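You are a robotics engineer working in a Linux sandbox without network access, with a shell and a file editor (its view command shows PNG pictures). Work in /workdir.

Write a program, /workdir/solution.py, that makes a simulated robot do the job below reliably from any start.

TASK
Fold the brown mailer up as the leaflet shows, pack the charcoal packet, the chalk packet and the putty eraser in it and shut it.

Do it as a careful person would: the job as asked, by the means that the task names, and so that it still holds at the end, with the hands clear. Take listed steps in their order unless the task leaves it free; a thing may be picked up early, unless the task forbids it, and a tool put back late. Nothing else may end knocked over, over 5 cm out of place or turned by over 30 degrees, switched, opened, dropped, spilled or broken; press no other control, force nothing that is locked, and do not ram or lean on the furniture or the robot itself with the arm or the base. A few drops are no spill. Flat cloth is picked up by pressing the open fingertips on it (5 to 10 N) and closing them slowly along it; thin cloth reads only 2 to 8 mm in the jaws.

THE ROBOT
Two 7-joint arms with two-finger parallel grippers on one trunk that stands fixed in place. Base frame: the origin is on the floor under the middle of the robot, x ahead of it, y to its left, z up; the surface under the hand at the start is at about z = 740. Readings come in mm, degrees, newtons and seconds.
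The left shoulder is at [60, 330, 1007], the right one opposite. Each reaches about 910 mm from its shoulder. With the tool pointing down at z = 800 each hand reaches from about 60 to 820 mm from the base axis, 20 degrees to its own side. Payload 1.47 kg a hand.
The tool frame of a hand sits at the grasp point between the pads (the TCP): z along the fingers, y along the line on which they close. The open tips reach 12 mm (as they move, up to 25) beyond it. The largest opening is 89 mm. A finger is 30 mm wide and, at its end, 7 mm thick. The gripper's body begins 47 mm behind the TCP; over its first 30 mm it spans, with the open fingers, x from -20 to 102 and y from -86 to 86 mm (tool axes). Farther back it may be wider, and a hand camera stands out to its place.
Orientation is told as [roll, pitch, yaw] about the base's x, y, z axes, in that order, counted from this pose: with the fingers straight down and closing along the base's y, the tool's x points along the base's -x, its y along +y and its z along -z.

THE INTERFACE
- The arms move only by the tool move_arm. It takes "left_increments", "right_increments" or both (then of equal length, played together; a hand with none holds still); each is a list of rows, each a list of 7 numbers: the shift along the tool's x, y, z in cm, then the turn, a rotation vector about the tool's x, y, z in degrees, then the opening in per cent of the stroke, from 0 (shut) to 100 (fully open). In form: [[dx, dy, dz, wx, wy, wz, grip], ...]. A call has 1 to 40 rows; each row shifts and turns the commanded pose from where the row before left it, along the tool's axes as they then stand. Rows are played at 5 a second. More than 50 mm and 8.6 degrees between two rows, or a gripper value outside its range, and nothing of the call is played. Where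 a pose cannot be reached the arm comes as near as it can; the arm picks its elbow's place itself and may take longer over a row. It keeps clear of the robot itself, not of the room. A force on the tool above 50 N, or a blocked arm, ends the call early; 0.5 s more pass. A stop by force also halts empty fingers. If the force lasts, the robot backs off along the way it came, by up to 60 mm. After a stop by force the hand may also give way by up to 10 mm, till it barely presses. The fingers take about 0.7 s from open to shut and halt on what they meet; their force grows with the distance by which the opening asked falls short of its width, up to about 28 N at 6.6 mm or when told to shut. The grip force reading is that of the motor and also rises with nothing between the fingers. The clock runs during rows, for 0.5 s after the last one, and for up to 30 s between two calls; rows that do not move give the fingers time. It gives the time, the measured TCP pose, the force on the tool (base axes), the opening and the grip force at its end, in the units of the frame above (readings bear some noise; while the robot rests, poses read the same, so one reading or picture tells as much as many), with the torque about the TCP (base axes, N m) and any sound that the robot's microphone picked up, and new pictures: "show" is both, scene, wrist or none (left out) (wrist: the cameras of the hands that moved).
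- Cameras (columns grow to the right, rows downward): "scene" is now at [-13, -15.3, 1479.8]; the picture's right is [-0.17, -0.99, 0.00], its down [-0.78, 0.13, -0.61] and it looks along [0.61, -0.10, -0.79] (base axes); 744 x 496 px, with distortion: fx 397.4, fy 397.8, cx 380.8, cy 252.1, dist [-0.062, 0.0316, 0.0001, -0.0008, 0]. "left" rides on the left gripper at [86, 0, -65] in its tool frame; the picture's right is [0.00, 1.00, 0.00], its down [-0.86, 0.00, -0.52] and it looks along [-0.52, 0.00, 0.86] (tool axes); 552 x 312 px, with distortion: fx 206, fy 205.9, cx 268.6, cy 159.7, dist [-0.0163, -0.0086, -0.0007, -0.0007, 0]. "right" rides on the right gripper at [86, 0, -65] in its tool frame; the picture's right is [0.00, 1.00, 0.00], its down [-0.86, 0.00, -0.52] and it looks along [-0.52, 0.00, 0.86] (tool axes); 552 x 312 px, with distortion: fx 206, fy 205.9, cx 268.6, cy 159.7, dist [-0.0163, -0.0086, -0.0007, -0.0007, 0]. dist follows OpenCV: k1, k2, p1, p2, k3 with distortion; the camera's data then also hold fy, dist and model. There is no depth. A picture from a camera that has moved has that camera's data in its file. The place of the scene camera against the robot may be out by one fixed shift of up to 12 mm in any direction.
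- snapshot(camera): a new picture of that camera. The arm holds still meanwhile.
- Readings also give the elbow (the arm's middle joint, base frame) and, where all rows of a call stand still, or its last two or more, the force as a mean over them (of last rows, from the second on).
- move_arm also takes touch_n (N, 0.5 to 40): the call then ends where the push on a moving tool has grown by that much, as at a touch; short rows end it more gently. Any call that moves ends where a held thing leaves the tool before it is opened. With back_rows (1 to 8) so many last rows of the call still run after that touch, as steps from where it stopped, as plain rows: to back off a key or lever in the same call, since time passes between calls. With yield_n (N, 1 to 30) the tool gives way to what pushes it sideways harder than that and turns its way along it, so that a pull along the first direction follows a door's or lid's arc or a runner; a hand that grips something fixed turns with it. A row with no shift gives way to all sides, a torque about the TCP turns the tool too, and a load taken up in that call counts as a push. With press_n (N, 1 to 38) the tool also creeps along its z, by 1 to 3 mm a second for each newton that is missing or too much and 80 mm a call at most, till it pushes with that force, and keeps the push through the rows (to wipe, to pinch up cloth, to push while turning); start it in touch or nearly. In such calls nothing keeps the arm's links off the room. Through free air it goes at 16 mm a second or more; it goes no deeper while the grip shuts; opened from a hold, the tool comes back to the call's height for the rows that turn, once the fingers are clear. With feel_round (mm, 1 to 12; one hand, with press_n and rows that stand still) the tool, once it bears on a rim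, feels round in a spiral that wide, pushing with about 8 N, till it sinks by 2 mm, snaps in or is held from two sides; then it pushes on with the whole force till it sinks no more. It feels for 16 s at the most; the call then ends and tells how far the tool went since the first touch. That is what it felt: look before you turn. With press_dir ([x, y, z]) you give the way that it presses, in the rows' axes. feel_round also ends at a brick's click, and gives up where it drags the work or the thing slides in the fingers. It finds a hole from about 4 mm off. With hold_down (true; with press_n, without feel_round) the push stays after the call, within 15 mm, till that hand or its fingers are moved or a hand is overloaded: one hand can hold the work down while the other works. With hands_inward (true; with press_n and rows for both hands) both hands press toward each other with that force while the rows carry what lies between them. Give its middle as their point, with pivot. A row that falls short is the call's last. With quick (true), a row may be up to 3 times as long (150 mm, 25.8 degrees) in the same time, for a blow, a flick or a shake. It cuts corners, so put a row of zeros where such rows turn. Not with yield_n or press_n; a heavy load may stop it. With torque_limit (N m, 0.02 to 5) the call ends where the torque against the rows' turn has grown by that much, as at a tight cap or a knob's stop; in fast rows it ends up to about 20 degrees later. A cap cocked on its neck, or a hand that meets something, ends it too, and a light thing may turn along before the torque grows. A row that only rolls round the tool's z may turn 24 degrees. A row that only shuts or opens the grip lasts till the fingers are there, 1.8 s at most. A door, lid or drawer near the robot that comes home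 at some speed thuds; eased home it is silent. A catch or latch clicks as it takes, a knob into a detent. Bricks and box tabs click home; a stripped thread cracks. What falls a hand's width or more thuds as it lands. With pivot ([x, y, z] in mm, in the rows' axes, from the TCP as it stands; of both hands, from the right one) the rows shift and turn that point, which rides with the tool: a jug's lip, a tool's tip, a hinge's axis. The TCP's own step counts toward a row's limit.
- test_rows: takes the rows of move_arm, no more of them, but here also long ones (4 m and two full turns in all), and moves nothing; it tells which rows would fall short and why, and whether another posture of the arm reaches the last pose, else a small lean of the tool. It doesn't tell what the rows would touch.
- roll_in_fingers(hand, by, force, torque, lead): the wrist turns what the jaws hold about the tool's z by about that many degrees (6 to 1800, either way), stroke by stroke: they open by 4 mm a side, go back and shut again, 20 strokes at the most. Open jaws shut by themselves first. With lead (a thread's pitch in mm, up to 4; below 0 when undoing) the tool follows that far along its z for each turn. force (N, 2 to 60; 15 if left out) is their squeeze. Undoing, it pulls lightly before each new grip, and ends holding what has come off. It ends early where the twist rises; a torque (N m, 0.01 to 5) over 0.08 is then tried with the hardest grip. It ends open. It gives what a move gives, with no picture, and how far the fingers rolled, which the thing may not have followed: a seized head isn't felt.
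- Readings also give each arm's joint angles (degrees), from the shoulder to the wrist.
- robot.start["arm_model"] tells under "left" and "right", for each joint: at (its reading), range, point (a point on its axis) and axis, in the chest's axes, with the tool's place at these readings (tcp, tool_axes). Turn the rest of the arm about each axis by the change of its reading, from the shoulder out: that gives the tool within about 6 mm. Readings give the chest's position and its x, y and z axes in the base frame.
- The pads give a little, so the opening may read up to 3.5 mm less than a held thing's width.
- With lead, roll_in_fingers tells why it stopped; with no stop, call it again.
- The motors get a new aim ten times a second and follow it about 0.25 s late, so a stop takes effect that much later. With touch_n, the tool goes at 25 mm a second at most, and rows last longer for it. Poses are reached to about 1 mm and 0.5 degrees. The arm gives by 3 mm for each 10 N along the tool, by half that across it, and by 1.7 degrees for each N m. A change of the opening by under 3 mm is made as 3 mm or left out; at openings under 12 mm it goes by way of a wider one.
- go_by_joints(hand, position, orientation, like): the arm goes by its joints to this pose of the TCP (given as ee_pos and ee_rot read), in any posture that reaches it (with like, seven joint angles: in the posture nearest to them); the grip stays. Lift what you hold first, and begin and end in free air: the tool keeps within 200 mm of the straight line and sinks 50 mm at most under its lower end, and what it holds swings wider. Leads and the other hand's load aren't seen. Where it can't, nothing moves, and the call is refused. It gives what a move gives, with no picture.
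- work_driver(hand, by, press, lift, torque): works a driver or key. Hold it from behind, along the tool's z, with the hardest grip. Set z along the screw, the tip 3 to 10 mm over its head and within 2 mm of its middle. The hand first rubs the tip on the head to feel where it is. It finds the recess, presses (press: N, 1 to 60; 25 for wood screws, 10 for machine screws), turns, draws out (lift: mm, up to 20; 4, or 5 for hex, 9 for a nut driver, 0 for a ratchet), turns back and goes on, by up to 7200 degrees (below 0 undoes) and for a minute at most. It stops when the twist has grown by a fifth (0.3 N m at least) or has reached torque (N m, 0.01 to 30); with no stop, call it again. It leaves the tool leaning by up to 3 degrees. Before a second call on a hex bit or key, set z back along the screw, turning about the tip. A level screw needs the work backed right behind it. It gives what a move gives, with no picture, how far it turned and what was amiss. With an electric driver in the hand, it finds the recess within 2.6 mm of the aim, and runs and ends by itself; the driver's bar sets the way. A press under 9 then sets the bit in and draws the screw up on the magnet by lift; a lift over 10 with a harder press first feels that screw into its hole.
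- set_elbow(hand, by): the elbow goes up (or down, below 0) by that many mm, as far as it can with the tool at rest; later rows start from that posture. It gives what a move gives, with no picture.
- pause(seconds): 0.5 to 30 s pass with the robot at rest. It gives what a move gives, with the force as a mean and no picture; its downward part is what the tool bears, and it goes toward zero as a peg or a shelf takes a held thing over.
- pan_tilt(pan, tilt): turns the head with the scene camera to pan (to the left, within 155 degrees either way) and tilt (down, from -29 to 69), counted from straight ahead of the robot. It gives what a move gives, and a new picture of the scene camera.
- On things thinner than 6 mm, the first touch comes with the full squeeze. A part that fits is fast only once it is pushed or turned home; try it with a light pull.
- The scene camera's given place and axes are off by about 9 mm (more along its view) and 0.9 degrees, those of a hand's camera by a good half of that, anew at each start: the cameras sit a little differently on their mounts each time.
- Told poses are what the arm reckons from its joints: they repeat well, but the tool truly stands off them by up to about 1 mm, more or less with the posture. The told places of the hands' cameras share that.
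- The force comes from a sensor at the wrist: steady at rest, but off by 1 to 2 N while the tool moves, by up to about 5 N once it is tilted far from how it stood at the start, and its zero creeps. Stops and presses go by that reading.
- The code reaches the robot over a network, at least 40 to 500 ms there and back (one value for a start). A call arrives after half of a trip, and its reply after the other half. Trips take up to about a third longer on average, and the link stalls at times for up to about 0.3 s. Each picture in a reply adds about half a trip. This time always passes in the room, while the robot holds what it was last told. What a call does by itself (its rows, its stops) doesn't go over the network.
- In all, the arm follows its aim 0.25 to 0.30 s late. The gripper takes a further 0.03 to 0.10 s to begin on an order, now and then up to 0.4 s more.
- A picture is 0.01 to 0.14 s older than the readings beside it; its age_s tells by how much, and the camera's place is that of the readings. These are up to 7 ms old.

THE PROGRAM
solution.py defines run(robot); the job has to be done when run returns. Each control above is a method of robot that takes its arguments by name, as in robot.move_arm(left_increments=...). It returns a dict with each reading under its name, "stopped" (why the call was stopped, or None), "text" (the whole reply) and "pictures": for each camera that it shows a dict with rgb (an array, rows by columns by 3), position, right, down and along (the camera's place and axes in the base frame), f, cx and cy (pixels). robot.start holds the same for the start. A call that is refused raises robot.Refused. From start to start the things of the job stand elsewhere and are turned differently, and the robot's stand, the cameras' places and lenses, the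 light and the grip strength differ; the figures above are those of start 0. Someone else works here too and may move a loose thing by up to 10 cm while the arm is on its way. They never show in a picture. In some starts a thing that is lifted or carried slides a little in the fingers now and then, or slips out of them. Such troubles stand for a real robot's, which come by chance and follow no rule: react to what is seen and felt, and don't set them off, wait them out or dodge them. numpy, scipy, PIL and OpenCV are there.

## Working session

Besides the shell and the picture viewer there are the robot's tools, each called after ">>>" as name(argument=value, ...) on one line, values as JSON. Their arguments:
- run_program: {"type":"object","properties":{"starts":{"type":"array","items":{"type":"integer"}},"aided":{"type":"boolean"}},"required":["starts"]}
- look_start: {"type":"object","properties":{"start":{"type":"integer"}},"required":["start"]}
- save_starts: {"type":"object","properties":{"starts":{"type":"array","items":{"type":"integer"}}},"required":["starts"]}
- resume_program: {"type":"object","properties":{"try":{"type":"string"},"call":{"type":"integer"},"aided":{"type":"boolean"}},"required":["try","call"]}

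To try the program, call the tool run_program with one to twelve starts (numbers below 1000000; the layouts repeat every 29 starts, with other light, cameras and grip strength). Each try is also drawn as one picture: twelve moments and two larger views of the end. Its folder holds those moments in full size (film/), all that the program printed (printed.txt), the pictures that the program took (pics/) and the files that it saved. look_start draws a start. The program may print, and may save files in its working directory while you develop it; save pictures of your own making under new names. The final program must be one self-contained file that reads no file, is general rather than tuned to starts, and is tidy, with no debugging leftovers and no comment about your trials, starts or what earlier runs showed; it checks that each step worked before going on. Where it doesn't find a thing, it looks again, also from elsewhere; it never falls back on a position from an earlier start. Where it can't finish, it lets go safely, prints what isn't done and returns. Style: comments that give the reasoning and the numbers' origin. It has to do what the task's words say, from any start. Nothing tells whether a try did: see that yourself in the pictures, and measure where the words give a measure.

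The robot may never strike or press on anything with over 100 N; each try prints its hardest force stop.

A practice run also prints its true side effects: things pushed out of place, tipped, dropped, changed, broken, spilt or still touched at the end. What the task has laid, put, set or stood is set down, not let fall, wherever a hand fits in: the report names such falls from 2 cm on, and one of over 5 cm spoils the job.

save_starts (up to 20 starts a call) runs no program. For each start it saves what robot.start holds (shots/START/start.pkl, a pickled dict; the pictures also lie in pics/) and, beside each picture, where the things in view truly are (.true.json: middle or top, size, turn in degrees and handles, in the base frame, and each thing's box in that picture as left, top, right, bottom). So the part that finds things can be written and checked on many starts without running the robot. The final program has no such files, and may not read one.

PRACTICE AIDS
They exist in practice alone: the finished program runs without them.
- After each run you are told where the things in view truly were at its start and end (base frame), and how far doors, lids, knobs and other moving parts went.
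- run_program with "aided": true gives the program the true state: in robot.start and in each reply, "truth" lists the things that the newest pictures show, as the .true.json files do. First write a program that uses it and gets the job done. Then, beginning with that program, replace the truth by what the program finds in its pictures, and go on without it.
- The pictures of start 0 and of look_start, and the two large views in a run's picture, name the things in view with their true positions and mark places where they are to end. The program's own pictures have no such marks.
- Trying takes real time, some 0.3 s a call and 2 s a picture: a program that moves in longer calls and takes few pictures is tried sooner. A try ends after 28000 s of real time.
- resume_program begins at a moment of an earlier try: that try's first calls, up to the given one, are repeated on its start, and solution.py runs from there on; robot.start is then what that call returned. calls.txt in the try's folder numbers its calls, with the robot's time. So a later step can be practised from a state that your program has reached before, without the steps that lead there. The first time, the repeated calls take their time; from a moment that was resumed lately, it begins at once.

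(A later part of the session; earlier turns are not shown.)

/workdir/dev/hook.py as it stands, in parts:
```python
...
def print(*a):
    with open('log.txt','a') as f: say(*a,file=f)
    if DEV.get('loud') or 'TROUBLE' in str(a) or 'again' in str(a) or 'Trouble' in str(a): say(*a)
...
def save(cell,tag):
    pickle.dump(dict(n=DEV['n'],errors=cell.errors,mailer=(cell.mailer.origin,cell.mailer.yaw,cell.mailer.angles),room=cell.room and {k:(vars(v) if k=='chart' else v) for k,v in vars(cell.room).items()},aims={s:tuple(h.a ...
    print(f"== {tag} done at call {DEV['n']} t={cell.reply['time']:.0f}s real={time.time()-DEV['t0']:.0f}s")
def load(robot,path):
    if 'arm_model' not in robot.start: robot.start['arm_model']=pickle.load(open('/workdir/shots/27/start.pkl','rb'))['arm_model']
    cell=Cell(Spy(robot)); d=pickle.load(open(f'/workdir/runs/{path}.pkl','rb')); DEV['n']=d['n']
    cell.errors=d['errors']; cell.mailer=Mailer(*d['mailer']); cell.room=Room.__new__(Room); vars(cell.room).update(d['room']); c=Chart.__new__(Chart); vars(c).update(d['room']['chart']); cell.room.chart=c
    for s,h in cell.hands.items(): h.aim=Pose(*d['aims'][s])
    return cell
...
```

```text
truly, at the start (base frame, mm): brown mailer middle [463.0, 54.0, 741.0], turned -63.0 degrees; charcoal packet middle [669.0, -288.0, 757.0], turned -48.0 degrees; brown mailer inside top [467.0, 56.0, 743.0], turned -63.0 degrees; chalk packet middle [602.0, -341.0, 757.0], turned -51.0 degrees; putty eraser middle [538.0, -393.0, 757.0], turned -55.0 degrees; brown mailer back wall middle [542.0, 94.0, 741.0], turned to -0.0 degrees (shut 90.0, open 0.0); brown mailer front wall middle [385.0, 15.0, 741.0], turned to -0.0 degrees (shut 90.0, open 0.0); brown mailer left outer wall middle [404.0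, 170.0, 741.0], turned to -0.0 degrees (shut 90.0, open 0.0); brown mailer left back ear middle [489.0, 194.0, 741.0], turned to 0.0 degrees (shut 90.0, open 0.0); brown mailer left front ear middle [335.0, 116.0, 741.0], turned to -0.0 degrees (shut 90.0, open 0.0); brown mailer left wall top middle [386.0, 206.0, 741.0], turned to 0.0 degrees (shut 90.0, open 0.0); brown mailer right outer wall middle [522.0, -61.0, 741.0], turned to -0.0 degrees (shut 90.0, open 0.0); brown mailer right back ear middle [591.0, -7.0, 741.0], turned to 0.0 degrees (shut 90.0, open 0.0); brown mailer right front ear middle [437.0, -85.0, 741.0], turned to -0.0 degrees (shut 90.0, open 0.0); brown mailer lid middle [619.0, 134.0, 741.0], turned to -0.0 degrees (shut 90.0, open 0.0); brown mailer left inner wall middle [369.0, 241.0, 741.0], turned to 0.0 degrees (shut 90.0, open 0.0)
truly, at the end (base frame, mm): brown mailer right wall top middle [446.0, 19.0, 815.0], turned to 89.3 degrees (shut 90.0, open 0.0); brown mailer left wall top middle [442.0, 200.0, 814.0], turned to 91.9 degrees (shut 90.0, open 0.0); brown mailer right outer wall middle [446.0, 16.0, 778.0], turned to 89.6 degrees (shut 90.0, open 0.0); brown mailer left outer wall middle [442.0, 203.0, 778.0], turned to 89.6 degrees (shut 90.0, open 0.0); brown mailer left inner wall middle [442.0, 196.0, 779.0], turned to 87.5 degrees (shut 90.0, open 0.0); brown mailer lid middle [445.0, 110.0, 812.0], turned to 91.5 degrees (shut 90.0, open 0.0); brown mailer front wall middle [392.0, 109.0, 778.0], turned to 89.3 degrees (shut 90.0, open 0.0); brown mailer back wall middle [495.0, 111.0, 778.0], turned to 91.0 degrees (shut 90.0, open 0.0); goods board middle [605.0, -339.0, 750.0], turned -51.0 degrees
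truly, parts that move: brown mailer back wall turns from 90 (shut) to 0 (open) degrees: -0 at the start, -0 to 91.1 on the way, 91 at the end; brown mailer front wall turns from 90 (shut) to 0 (open) degrees: -0 at the start, -0 to 133.6 on the way, 89.3 at the end; brown mailer left outer wall turns from 90 (shut) to 0 (open) degrees: -0 at the start, -0 to 90.3 on the way, 89.6 at the end; brown mailer left back ear turns from 90 (shut) to 0 (open) degrees: 0 at the start, -1.2 to 141.8 on the way, 89.5 at the end; brown mailer left front ear turns from 90 (shut) to 0 (open) degrees: -0 at the start, -0 to 141.4 on the way, 89.5 at the end; brown mailer left wall top turns from 90 (shut) to 0 (open) degrees: 0 at the start, -0.1 to 99.5 on the way, 91.9 at the end; brown mailer right outer wall turns from 90 (shut) to 0 (open) degrees: -0 at the start, -0 to 90.3 on the way, 89.6 at the end; brown mailer right back ear turns from 90 (shut) to 0 (open) degrees: 0 at the start, -4.6 to 143.5 on the way, 89.4 at the end
The mailer is folded, packed and shut.

start 6209: the program ran to its end; ended at 1254 s after 582 calls; force stops 0; side effects: none; picture: runs/136_start6209/film.png
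truly, at the start (base frame, mm): brown mailer middle [498.0, 285.0, 741.0], turned -61.0 degrees; charcoal packet middle [625.0, -275.0, 757.0], turned -116.0 degrees; brown mailer inside top [502.0, 287.0, 743.0], turned -61.0 degrees; chalk packet middle [550.0, -233.0, 757.0], turned -119.0 degrees; putty eraser middle [478.0, -193.0, 757.0], turned -123.0 degrees; brown mailer front wall middle [422.0, 242.0, 741.0], turned to 0.0 degrees (shut 90.0, open 0.0); brown mailer right front ear middle [478.0, 144.0, 741.0], turned to -0.0 degrees (shut 90.0, open 0.0); brown mailer right outer wall middle [562.0, 171.0, 741.0], turned to -0.0 degrees (shut 90.0, open 0.0); brown mailer left front ear middle [368.0, 341.0, 741.0], turned to -0.0 degrees (shut 90.0, open 0.0); brown mailer back wall middle [575.0, 328.0, 741.0], turned to -0.0 degrees (shut 90.0, open 0.0); goods board middle [553.0, -235.0, 750.0], turned -119.0 degrees; brown mailer right wall top middle [581.0, 137.0, 741.0], turned to 0.0 degrees (shut 90.0, open 0.0); brown mailer left outer wall middle [435.0, 398.0, 741.0], turned to -0.0 degrees (shut 90.0, open 0.0); brown mailer right back ear middle [629.0, 229.0, 741.0], turned to 0.0 degrees (shut 90.0, open 0.0); brown mailer right inner wall middle [600.0, 103.0, 741.0], turned to 0.0 degrees (shut 90.0, open 0.0); brown mailer left back ear middle [519.0, 425.0, 741.0], turned to 0.0 degrees (shut 90.0, open 0.0)
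truly, at the end (base frame, mm): brown mailer right wall top middle [424.0, 53.0, 815.0], turned to 87.6 degrees (shut 90.0, open 0.0); brown mailer left wall top middle [435.0, 233.0, 814.0], turned to 93.2 degrees (shut 90.0, open 0.0); brown mailer right outer wall middle [423.0, 50.0, 778.0], turned to 89.6 degrees (shut 90.0, open 0.0); brown mailer right lid wing middle [427.0, 64.0, 786.0], turned to 95.1 degrees (shut 90.0, open 0.0); brown mailer left outer wall middle [435.0, 237.0, 778.0], turned to 89.6 degrees (shut 90.0, open 0.0); brown mailer left inner wall middle [434.0, 230.0, 779.0], turned to 86.2 degrees (shut 90.0, open 0.0); brown mailer lid middle [429.0, 143.0, 812.0], turned to 91.5 degrees (shut 90.0, open 0.0); goods board middle [552.0, -237.0, 750.0], turned -119.0 degrees; brown mailer front wall middle [377.0, 146.0, 778.0], turned to 89.3 degrees (shut 90.0, open 0.0); brown mailer back wall middle [480.0, 140.0, 778.0], turned to 91.0 degrees (shut 90.0, open 0.0)
truly, parts that move: brown mailer front wall turns from 90 (shut) to 0 (open) degrees: 0 at the start, 0 to 133.3 on the way, 89.3 at the end; brown mailer right front ear turns from 90 (shut) to 0 (open) degrees: -0 at the start, -0 to 142.3 on the way, 89.5 at the end; brown mailer right outer wall turns from 90 (shut) to 0 (open) degrees: -0 at the start, -0 to 90.3 on the way, 89.6 at the end; brown mailer left front ear turns from 90 (shut) to 0 (open) degrees: -0 at the start, -0 to 140.7 on the way, 89.5 at the end; brown mailer back wall turns from 90 (shut) to 0 (open) degrees: -0 at the start, -0 to 91.1 on the way, 91 at the end; brown mailer right wall top turns from 90 (shut) to 0 (open) degrees: 0 at the start, -0.3 to 99.2 on the way, 87.6 at the end; brown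 mailer left outer wall turns from 90 (shut) to 0 (open) degrees: -0 at the start, -0 to 90.3 on the way, 89.6 at the end; brown mailer right back ear turns from 90 (shut) to 0 (open) degrees: 0 at the start, -3.7 to 139.5 on the way, 89.5 at the end
The putty eraser: it has moved. Trying again.
The mailer is folded, packed and shut.

start 6242: the program ran to its end; ended at 1069 s after 531 calls; force stops 0; side effects: none; picture: runs/136_start6242/film.png
truly, at the start (base frame, mm): brown mailer middle [299.0, 194.0, 741.0], turned -82.0 degrees; charcoal packet middle [462.0, -105.0, 757.0], turned 15.0 degrees; brown mailer inside top [303.0, 195.0, 743.0], turned -82.0 degrees; chalk packet middle [480.0, -189.0, 757.0], turned 12.0 degrees; putty eraser middle [497.0, -269.0, 757.0], turned 9.0 degrees; goods board middle [479.0, -185.0, 750.0], turned 12.0 degrees; brown mailer back wall middle [386.0, 207.0, 741.0], turned to -0.0 degrees (shut 90.0, open 0.0); brown mailer lid middle [472.0, 219.0, 741.0], turned to -0.0 degrees (shut 90.0, open 0.0); brown mailer right back ear middle [401.0, 95.0, 741.0], turned to 0.0 degrees (shut 90.0, open 0.0); brown mailer right lid wing middle [486.0, 111.0, 741.0], turned to 0.0 degrees (shut 90.0, open 0.0); brown mailer tuck flap middle [554.0, 231.0, 741.0], turned to -0.0 degrees (shut 90.0, open 0.0); brown mailer left lid wing middle [455.0, 326.0, 741.0], turned to 0.0 degrees (shut 90.0, open 0.0); brown mailer left back ear middle [369.0, 318.0, 741.0], turned to 0.0 degrees (shut 90.0, open 0.0); brown mailer right outer wall middle [317.0, 65.0, 741.0], turned to -0.0 degrees (shut 90.0, open 0.0); brown mailer right wall top middle [323.0, 26.0, 741.0], turned to 0.0 degrees (shut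 90.0, open 0.0); blue t-shirt middle [665.0, -629.0, 735.0], its own corners (two of the hem, then the upper outer ends) [[670.0, -548.0, 702.0], [688.0, -624.0, 701.0], [567.0, -645.0, 701.0], [738.0, -568.0, 703.0]], the middle of its top edge [612.0, -721.0, 702.0], 17% lying open
truly, at the end (base frame, mm): brown mailer right wall top middle [406.0, 118.0, 815.0], turned to 87.0 degrees (shut 90.0, open 0.0); brown mailer left wall top middle [411.0, 299.0, 814.0], turned to 92.4 degrees (shut 90.0, open 0.0); brown mailer right outer wall middle [406.0, 115.0, 778.0], turned to 89.6 degrees (shut 90.0, open 0.0); brown mailer right lid wing middle [409.0, 128.0, 786.0], turned to 94.4 degrees (shut 90.0, open 0.0); brown mailer left outer wall middle [411.0, 302.0, 778.0], turned to 89.6 degrees (shut 90.0, open 0.0); brown mailer left inner wall middle [411.0, 295.0, 779.0], turned to 87.1 degrees (shut 90.0, open 0.0); goods board middle [479.0, -185.0, 750.0], turned 12.0 degrees; brown mailer lid middle [409.0, 208.0, 812.0], turned to 91.5 degrees (shut 90.0, open 0.0); brown mailer front wall middle [357.0, 210.0, 778.0], turned to 89.3 degrees (shut 90.0, open 0.0); brown mailer back wall middle [460.0, 207.0, 778.0], turned to 91.0 degrees (shut 90.0, open 0.0)
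truly, parts that move: brown mailer back wall turns from 90 (shut) to 0 (open) degrees: -0 at the start, -0 to 91.1 on the way, 91 at the end; brown mailer lid turns from 90 (shut) to 0 (open) degrees: -0 at the start, -3 to 91.5 on the way, 91.5 at the end; brown mailer right back ear turns from 90 (shut) to 0 (open) degrees: 0 at the start, -3.7 to 139.5 on the way, 89.5 at the end; brown mailer right lid wing turns from 90 (shut) to 0 (open) degrees: 0 at the start, 0 to 158.5 on the way, 94.4 at the end; brown mailer tuck flap turns from 90 (shut) to 0 (open) degrees: -0 at the start, -0 to 130.2 on the way, 88.1 at the end; brown mailer left lid wing turns from 90 (shut) to 0 (open) degrees: 0 at the start, -6.8 to 157.1 on the way, 93.4 at the end; brown mailer left back ear turns from 90 (shut) to 0 (open) degrees: 0 at the start, -1.3 to 140.4 on the way, 89.5 at the end; brown mailer right outer wall turns from 90 (shut) to 0 (open) degrees: -0 at the start, -0 to 90.3 on the way, 89.6 at the end
The mailer is folded, packed and shut.

start 6278: the program ran to its end; ended at 1006 s after 548 calls; force stops 0; side effects: none; picture: runs/136_start6278/film.png
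truly, at the start (base frame, mm): brown mailer middle [368.0, 105.0, 741.0], turned -100.0 degrees; charcoal packet middle [606.0, -259.0, 757.0], turned -80.0 degrees; brown mailer inside top [372.0, 105.0, 743.0], turned -100.0 degrees; chalk packet middle [521.0, -269.0, 757.0], turned -83.0 degrees; putty eraser middle [439.0, -279.0, 757.0], turned -87.0 degrees; brown mailer back wall middle [455.0, 89.0, 741.0], turned to -0.0 degrees (shut 90.0, open 0.0); brown mailer left back ear middle [474.0, 200.0, 741.0], turned to 0.0 degrees (shut 90.0, open 0.0); brown mailer left outer wall middle [392.0, 233.0, 741.0], turned to -0.0 degrees (shut 90.0, open 0.0); brown mailer lid middle [540.0, 74.0, 741.0], turned to -0.0 degrees (shut 90.0, open 0.0); brown mailer left lid wing middle [559.0, 181.0, 741.0], turned to 0.0 degrees (shut 90.0, open 0.0); brown mailer left wall top middle [399.0, 272.0, 741.0], turned to 0.0 degrees (shut 90.0, open 0.0); brown mailer right back ear middle [433.0, -21.0, 741.0], turned to 0.0 degrees (shut 90.0, open 0.0); brown mailer front wall middle [282.0, 121.0, 741.0], turned to 0.0 degrees (shut 90.0, open 0.0); brown mailer left front ear middle [304.0, 232.0, 741.0], turned to -0.0 degrees (shut 90.0, open 0.0); brown mailer left inner wall middle [406.0, 311.0, 741.0], turned to 0.0 degrees (shut 90.0, open 0.0); brown mailer right lid wing middle [519.0, -33.0, 741.0], turned to 0.0 degrees (shut 90.0, open 0.0)
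truly, at the end (base frame, mm): brown mailer right wall top middle [427.0, 37.0, 815.0], turned to 88.0 degrees (shut 90.0, open 0.0); brown mailer left wall top middle [422.0, 218.0, 814.0], turned to 91.5 degrees (shut 90.0, open 0.0); brown mailer right outer wall middle [427.0, 34.0, 778.0], turned to 89.6 degrees (shut 90.0, open 0.0); brown mailer left outer wall middle [422.0, 221.0, 778.0], turned to 89.6 degrees (shut 90.0, open 0.0); brown mailer left inner wall middle [423.0, 214.0, 779.0], turned to 87.9 degrees (shut 90.0, open 0.0); brown mailer lid middle [425.0, 127.0, 812.0], turned to 91.5 degrees (shut 90.0, open 0.0); goods board middle [525.0, -269.0, 750.0], turned -83.0 degrees; brown mailer front wall middle [373.0, 126.0, 778.0], turned to 89.3 degrees (shut 90.0, open 0.0); brown mailer back wall middle [476.0, 129.0, 778.0], turned to 91.0 degrees (shut 90.0, open 0.0)
truly, parts that move: brown mailer back wall turns from 90 (shut) to 0 (open) degrees: -0 at the start, -0 to 91.1 on the way, 91 at the end; brown mailer left back ear turns from 90 (shut) to 0 (open) degrees: 0 at the start, -1.4 to 136.3 on the way, 89.5 at the end; brown mailer left outer wall turns from 90 (shut) to 0 (open) degrees: -0 at the start, -0 to 90.2 on the way, 89.6 at the end; brown mailer lid turns from 90 (shut) to 0 (open) degrees: -0 at the start, -2.3 to 91.5 on the way, 91.5 at the end; brown mailer left lid wing turns from 90 (shut) to 0 (open) degrees: 0 at the start, -6.3 to 158.6 on the way, 94.3 at the end; brown mailer left wall top turns from 90 (shut) to 0 (open) degrees: 0 at the start, -0.1 to 99.2 on the way, 91.5 at the end; brown mailer right back ear turns from 90 (shut) to 0 (open) degrees: 0 at the start, -1.1 to 141.8 on the way, 89.5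 at the end; brown mailer front wall turns from 90 (shut) to 0 (open) degrees: 0 at the start, 0 to 132.9 on the way, 89.3 at the end
The mailer is folded, packed and shut.

start 6311: the program ran to its end; ended at 1099 s after 516 calls; force stops 0; side effects: none; picture: runs/136_start6311/film.png
truly, at the start (base frame, mm): brown mailer middle [382.0, 70.0, 741.0], turned -107.0 degrees; charcoal packet middle [571.0, -184.0, 757.0], turned -6.0 degrees; brown mailer inside top [386.0, 68.0, 743.0], turned -107.0 degrees; chalk packet middle [557.0, -269.0, 757.0], turned -9.0 degrees; putty eraser middle [544.0, -350.0, 757.0], turned -13.0 degrees; goods board middle [558.0, -265.0, 750.0], turned -9.0 degrees; brown mailer back wall middle [466.0, 44.0, 741.0], turned to -0.0 degrees (shut 90.0, open 0.0); brown mailer front wall middle [298.0, 95.0, 741.0], turned to -0.0 degrees (shut 90.0, open 0.0); brown mailer right outer wall middle [344.0, -55.0, 741.0], turned to -0.0 degrees (shut 90.0, open 0.0); brown mailer right back ear middle [432.0, -63.0, 741.0], turned to 0.0 degrees (shut 90.0, open 0.0); brown mailer left outer wall middle [419.0, 194.0, 741.0], turned to -0.0 degrees (shut 90.0, open 0.0); brown mailer right front ear middle [266.0, -13.0, 741.0], turned to -0.0 degrees (shut 90.0, open 0.0); brown mailer left back ear middle [497.0, 153.0, 741.0], turned to 0.0 degrees (shut 90.0, open 0.0); brown mailer right inner wall middle [322.0, -130.0, 741.0], turned to 0.0 degrees (shut 90.0, open 0.0); brown mailer left front ear middle [331.0, 202.0, 741.0], turned to -0.0 degrees (shut 90.0, open 0.0); brown mailer right wall top middle [333.0, -93.0, 741.0], turned to 0.0 degrees (shut 90.0, open 0.0)
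truly, at the end (base frame, mm): brown mailer middle [428.0, 138.0, 741.0], turned -91.0 degrees; brown mailer right wall top middle [427.0, 48.0, 815.0], turned to 88.3 degrees (shut 90.0, open 0.0); brown mailer left wall top middle [430.0, 228.0, 814.0], turned to 92.4 degrees (shut 90.0, open 0.0); brown mailer right outer wall middle [427.0, 45.0, 778.0], turned to 89.6 degrees (shut 90.0, open 0.0); brown mailer left outer wall middle [430.0, 232.0, 778.0], turned to 89.6 degrees (shut 90.0, open 0.0); brown mailer left inner wall middle [430.0, 225.0, 779.0], turned to 87.0 degrees (shut 90.0, open 0.0); brown mailer lid middle [429.0, 138.0, 812.0], turned to 91.5 degrees (shut 90.0, open 0.0); brown mailer front wall middle [377.0, 139.0, 778.0], turned to 89.3 degrees (shut 90.0, open 0.0); goods board middle [558.0, -265.0, 750.0], turned -9.0 degrees; brown mailer back wall middle [479.0, 138.0, 778.0], turned to 91.0 degrees (shut 90.0, open 0.0)
truly, parts that move: brown mailer back wall turns from 90 (shut) to 0 (open) degrees: -0 at the start, -0 to 91.1 on the way, 91 at the end; brown mailer front wall turns from 90 (shut) to 0 (open) degrees: -0 at the start, -0 to 133.8 on the way, 89.3 at the end; brown mailer right outer wall turns from 90 (shut) to 0 (open) degrees: -0 at the start, -0 to 90.3 on the way, 89.6 at the end; brown mailer right back ear turns from 90 (shut) to 0 (open) degrees: 0 at the start, -3.7 to 143.2 on the way, 89.4 at the end; brown mailer left outer wall turns from 90 (shut) to 0 (open) degrees: -0 at the start, -0 to 90.3 on the way, 89.6 at the end; brown mailer right front ear turns from 90 (shut) to 0 (open) degrees: -0 at the start, -0 to 149.8 on the way, 89.5 at the end; brown mailer left back ear turns from 90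 (shut) to 0 (open) degrees: 0 at the start, -1.2 to 139.6 on the way, 89.5 at the end; brown mailer right inner wall turns from 90 (shut) to 0 (open) degrees: 0 at the start, 0 to 109.3 on the way, 91.1 at the end
The mailer is folded, packed and shut.

start 6342: the program ran to its end; ended at 1211 s after 543 calls; force stops 0; side effects: none; picture: runs/136_start6342/film.png
truly, at the start (base frame, mm): brown mailer middle [491.0, 218.0, 741.0], turned -146.0 degrees; charcoal packet middle [632.0, -206.0, 757.0], turned -104.0 degrees; brown mailer inside top [493.0, 214.0, 743.0], turned -146.0 degrees; chalk packet middle [550.0, -180.0, 757.0], turned -108.0 degrees; putty eraser middle [472.0, -155.0, 757.0], turned -111.0 degrees; goods board middle [554.0, -181.0, 750.0], turned -108.0 degrees; brown mailer left outer wall middle [599.0, 290.0, 741.0], turned to -0.0 degrees (shut 90.0, open 0.0); brown mailer left wall top middle [632.0, 312.0, 741.0], turned to 0.0 degrees (shut 90.0, open 0.0); brown mailer left front ear middle [536.0, 352.0, 741.0], turned to -0.0 degrees (shut 90.0, open 0.0); brown mailer left inner wall middle [664.0, 334.0, 741.0], turned to 0.0 degrees (shut 90.0, open 0.0); brown mailer left back ear middle [633.0, 209.0, 741.0], turned to 0.0 degrees (shut 90.0, open 0.0); brown mailer front wall middle [442.0, 290.0, 741.0], turned to 0.0 degrees (shut 90.0, open 0.0); brown mailer tuck flap middle [635.0, 4.0, 741.0], turned to -0.0 degrees (shut 90.0, open 0.0); brown mailer back wall middle [540.0, 144.0, 741.0], turned to -0.0 degrees (shut 90.0, open 0.0); brown mailer right lid wing middle [498.0, 13.0, 741.0], turned to 0.0 degrees (shut 90.0, open 0.0); brown mailer left lid wing middle [678.0, 134.0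, 741.0], turned to 0.0 degrees (shut 90.0, open 0.0)
truly, at the end (base frame, mm): brown mailer right wall top middle [426.0, 127.0, 815.0], turned to 87.5 degrees (shut 90.0, open 0.0); brown mailer left wall top middle [430.0, 307.0, 814.0], turned to 91.7 degrees (shut 90.0, open 0.0); brown mailer right outer wall middle [426.0, 123.0, 778.0], turned to 89.6 degrees (shut 90.0, open 0.0); brown mailer right lid wing middle [429.0, 136.0, 786.0], turned to 92.5 degrees (shut 90.0, open 0.0); brown mailer left outer wall middle [430.0, 310.0, 778.0], turned to 89.6 degrees (shut 90.0, open 0.0); brown mailer left inner wall middle [430.0, 303.0, 779.0], turned to 87.8 degrees (shut 90.0, open 0.0); brown mailer lid middle [428.0, 217.0, 813.0], turned to 91.2 degrees (shut 90.0, open 0.0); goods board middle [554.0, -181.0, 750.0], turned -108.0 degrees; brown mailer front wall middle [376.0, 218.0, 778.0], turned to 89.3 degrees (shut 90.0, open 0.0)
truly, parts that move: brown mailer left outer wall turns from 90 (shut) to 0 (open) degrees: -0 at the start, -0 to 90.2 on the way, 89.6 at the end; brown mailer left wall top turns from 90 (shut) to 0 (open) degrees: 0 at the start, -0.1 to 99.3 on the way, 91.7 at the end; brown mailer left front ear turns from 90 (shut) to 0 (open) degrees: -0 at the start, -0 to 140.2 on the way, 89.4 at the end; brown mailer left inner wall turns from 90 (shut) to 0 (open) degrees: 0 at the start, 0 to 107.8 on the way, 87.8 at the end; brown mailer left back ear turns from 90 (shut) to 0 (open) degrees: 0 at the start, -1.1 to 137.4 on the way, 89.5 at the end; brown mailer front wall turns from 90 (shut) to 0 (open) degrees: 0 at the start, 0 to 132.5 on the way, 89.3 at the end; brown mailer tuck flap turns from 90 (shut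) to 0 (open) degrees: -0 at the start, -0.4 to 130.7 on the way, 88.5 at the end; brown mailer back wall turns from 90 (shut) to 0 (open) degrees: -0 at the start, -0 to 91.1 on the way, 91 at the end
The mailer is folded, packed and shut.
```

View /workdir/runs/136_start6025/film.png

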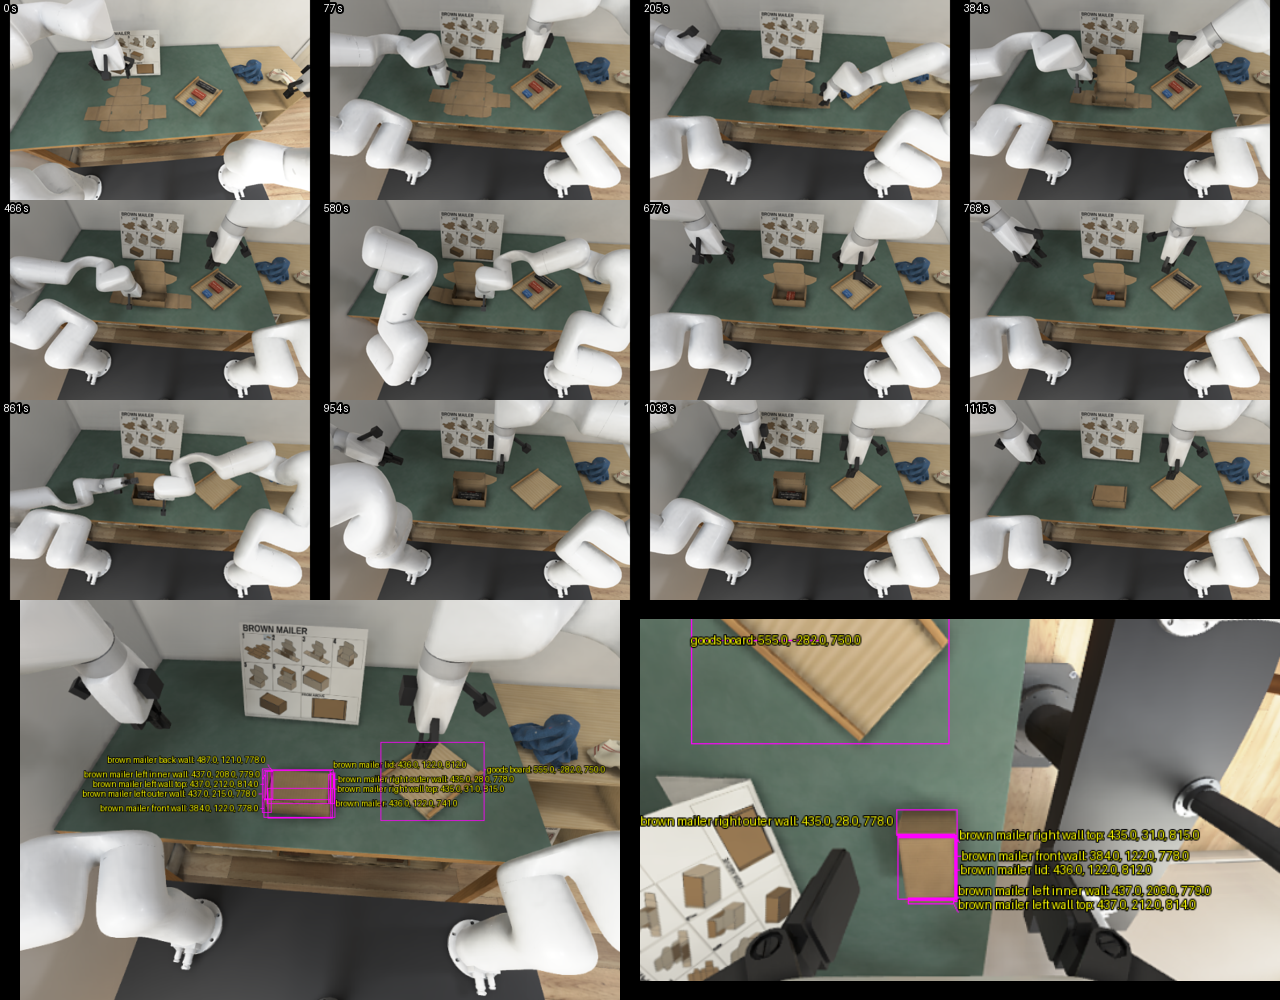

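View /workdir/runs/136_start6087/film.png

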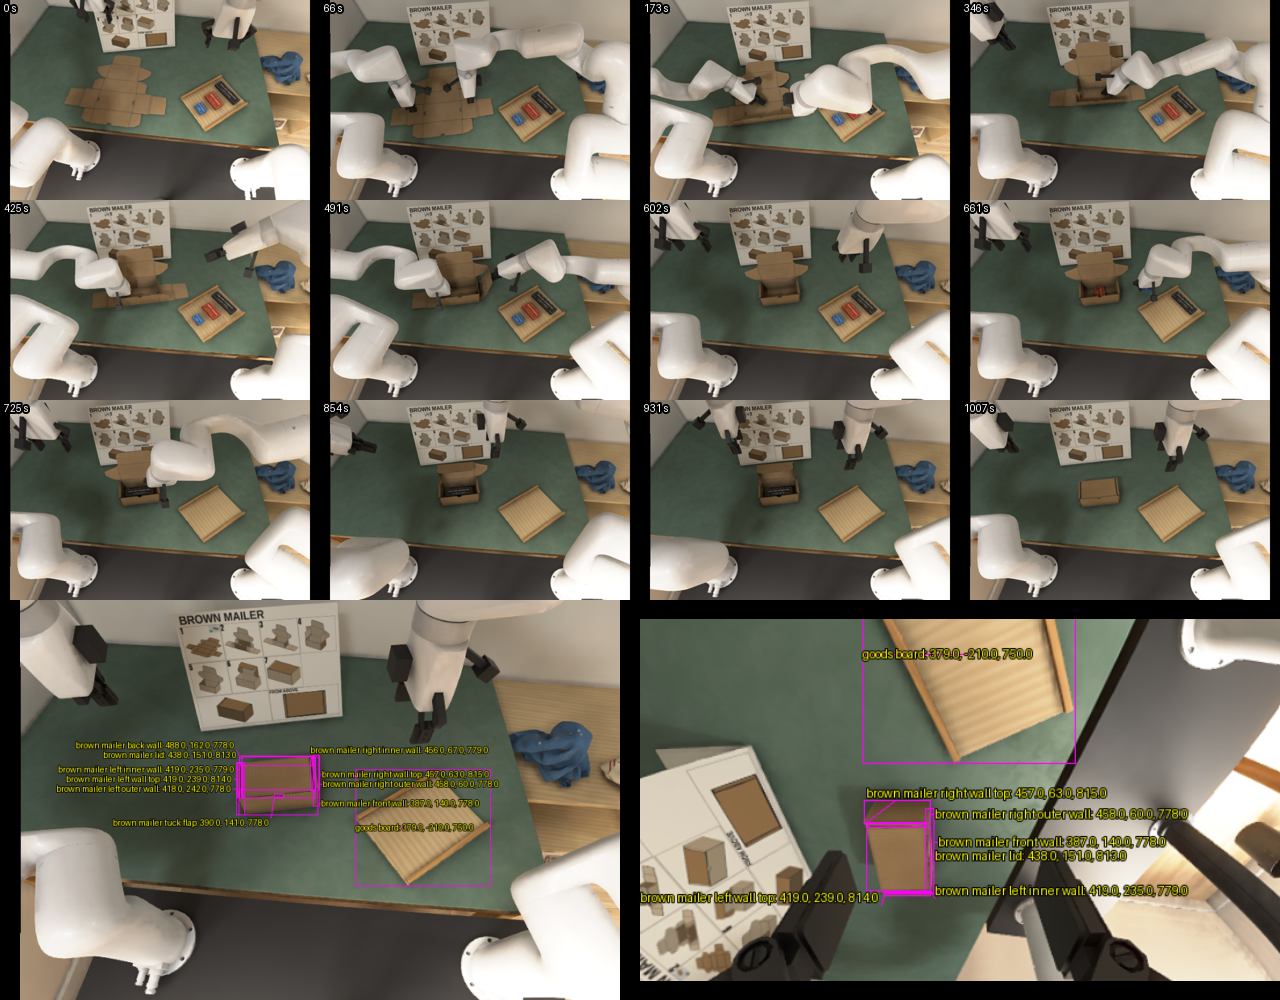

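```bash
cd /workdir; ls runs/136_start6025/pics | grep -v json | tail -40 | tr '\n' ' '; ls runs/136_start6025/film; tail -5 runs/136_start6025/calls.txt
```

```text
437_left.png 438_scene.png 443_right.png 445_right.png 447_right.png 454_scene.png 455_right.png 456_left.png 458_right.png 463_right.png 470_scene.png 471_right.png 472_left.png 495_scene.png 496_right.png 497_left.png 503_scene.png 504_right.png 505_left.png 525_scene.png 526_right.png 527_left.png 533_scene.png 534_right.png 535_left.png 555_scene.png 556_right.png 557_left.png 563_scene.png 564_right.png 565_left.png 575_scene.png 576_right.png 577_left.png 583_scene.png 584_right.png 585_left.png 594_scene.png 595_right.png 596_left.png 00_0s.png
01_77s.png
02_205s.png
03_384s.png
04_466s.png
05_580s.png
06_677s.png
07_768s.png
08_861s.png
09_954s.png
10_1038s.png
11_1115s.png
561 1111.2 s move_arm
562 1111.5 s snapshot
563 1111.8 s snapshot
564 1112.2 s snapshot
565 1114.6 s move_arm
```

```bash
cd /workdir && python3 - <<'E'
import glob,json,numpy as np
from PIL import Image,ImageDraw
ends={6025:(436,122),6056:(434,116),6087:(438,151),6117:(442,132),6147:(439,127),6159:(418,166),6187:(445,110),6209:(429,143),6242:(409,208),6278:(425,127),6311:(429,138),6342:(428,217)}
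W,H=330,210
M=Image.new('RGB',(W*4,H*6))
for i,(s,c) in enumerate(ends.items()):
    sc=sorted(glob.glob(f'runs/136_start{s}/pics/*_scene.png'))
    js=sorted(glob.glob(f'runs/136_start{s}/pics/*_scene.json'))
    d=json.load(open(js[-1]))
    p=np.array([*c,800.])-np.array(d['position']); x=d['cx']+d['f']*(p@d['right'])/(p@d['along']); y=d['cy']+d['f']*(p@d['down'])/(p@d['along'])
    for k,f in enumerate((sc[-4],sc[-1])):
        im=Image.open(f).crop((int(x-66),int(y-45),int(x+66),int(y+39))).resize((W,H),Image.LANCZOS)
        im=im.point(lambda v:min(255,int(255*(v/255)**0.7)))
        ImageDraw.Draw(im).text((3,3),str(s),fill='yellow')
        M.paste(im,((i%2*2+k)*W,i//2*H))
M.save('v.png')
E
```

```text
(no output)
```

View /workdir/v.png

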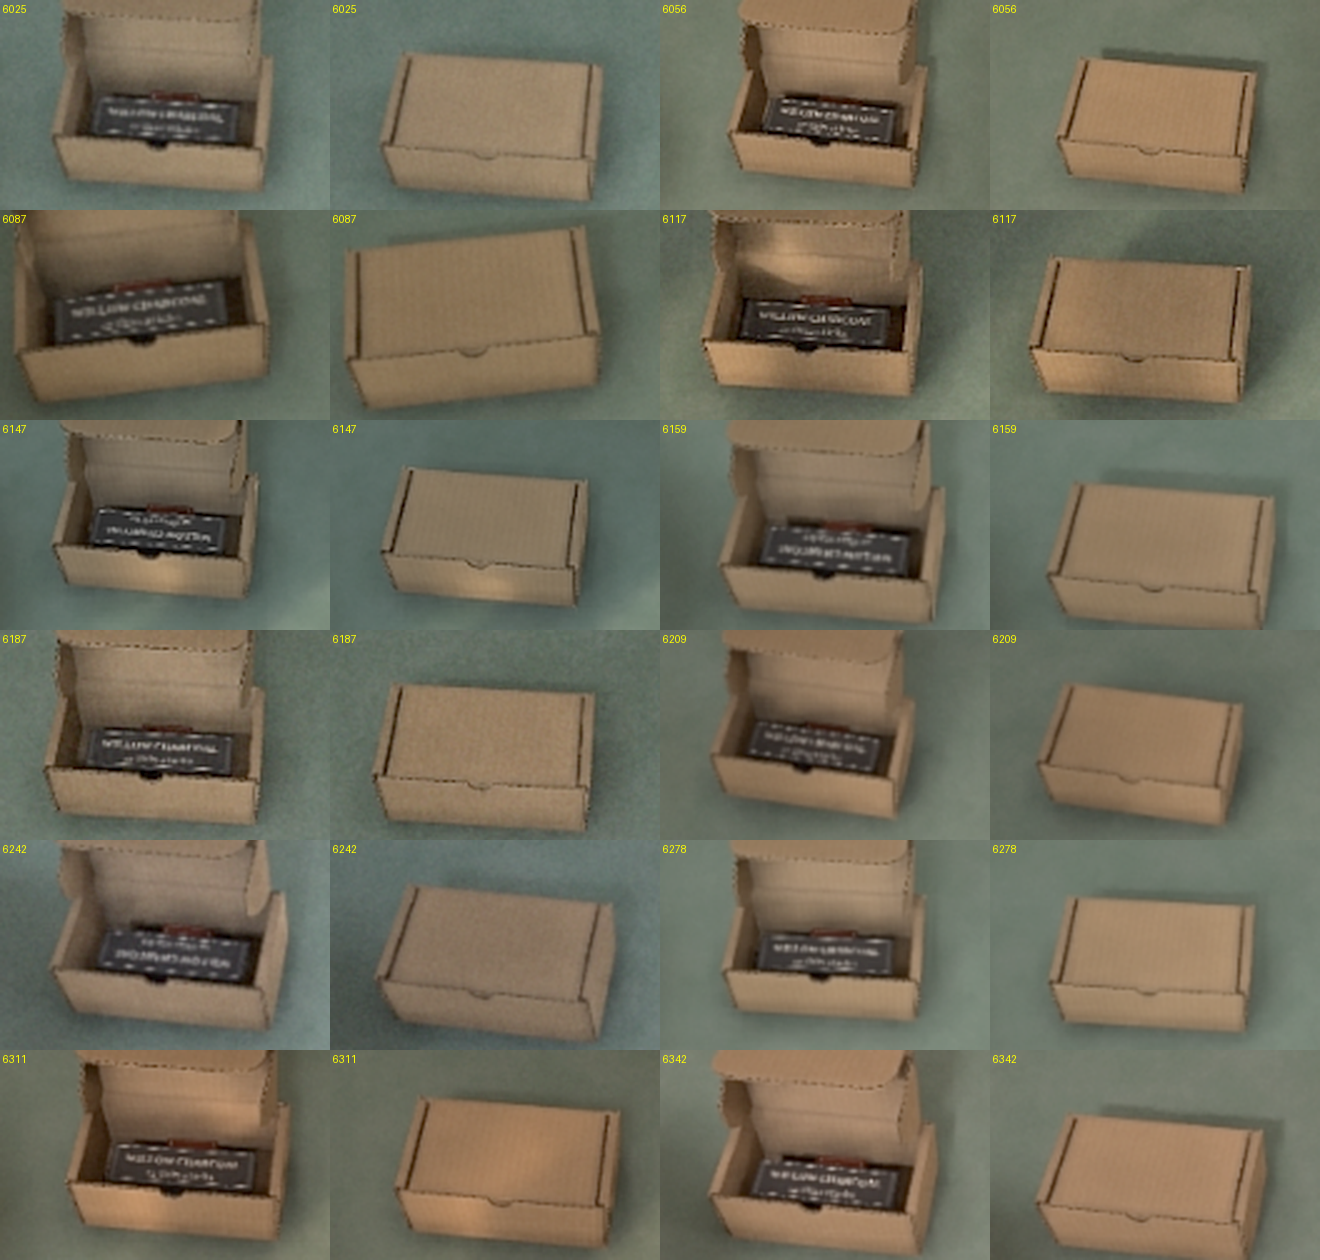

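```bash
cd /workdir; grep -n -i "start [0-9]\|trial\|earlier run\|layout\|debug\|TODO\|truth\|aided\|observed\|measured in" solution.py; python3 -m pyflakes solution.py 2>/dev/null | head; python3 -c "
L=[0,1,2,4,5,6,8,9,12,13,15,16,17,19,21,23,25]
print([7018+29*i+l for i,l in enumerate(L)], 7018%29)"; sed -n 1,60p solution.py
```

```text
87:    """The flat blank, measured in hand-camera pictures. Panels that come in
291:        trial = Mailer(guess.origin, guess.yaw + angle, guess.angles)
293:                      [stamp.cells(view.cast(face, guess.origin[2])) for face in trial.faces()])
298:            trial.origin[:2] = whole.place(cell) + span
299:            best, best_score = trial, score
774:        trial = Mailer(cell.mailer.origin, cell.mailer.yaw, {**cell.mailer.angles, name: angle})
775:        pixels = sum((view.silhouette(trial) * score).sum() for view, score in zip(views, evidence))
[7018, 7048, 7078, 7109, 7139, 7169, 7200, 7230, 7262, 7292, 7323, 7353, 7383, 7414, 7445, 7476, 7507] 0
"""Fold the brown mailer up, pack the three goods in it and shut it.

Lengths are in mm, angles in degrees, forces in N.

Most places are given in the mailer's frame: the origin lies on the table under
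the middle of the base panel, u runs to the right, v toward the lid and w up.
Strokes are written for the right hand and the right half of the mailer, and
are mirrored (side = -1) for the left.
"""
import re
from collections import namedtuple
from contextlib import suppress
from functools import partial

import cv2
import numpy as np
from scipy.optimize import minimize
from scipy.spatial.transform import Rotation

RIGHT, LEFT = 1, -1
UP = np.array([0., 0., 1.])


class Trouble(Exception):
    """A step did not work out."""


# ------------------------------------------------------------------ rotations

def skew(a):
    return np.array([[0, -a[2], a[1]], [a[2], 0, -a[0]], [-a[1], a[0], 0]])


def turn(axis, degrees):
    k = skew(np.divide(axis, np.linalg.norm(axis)))
    a = np.radians(degrees)
    return np.eye(3) + np.sin(a) * k + (1 - np.cos(a)) * k @ k


def rx(degrees):
    return turn((1, 0, 0), degrees)


def ry(degrees):
    return turn((0, 1, 0), degrees)


def rz(degrees):
    return turn((0, 0, 1), degrees)


def rotation_vector(matrix):
    return Rotation.from_matrix(matrix).as_rotvec(degrees=True)


def wrap(degrees, period=360):
    return (degrees + period / 2) % period - period / 2


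# The tool's axes at roll = pitch = yaw = 0.
```

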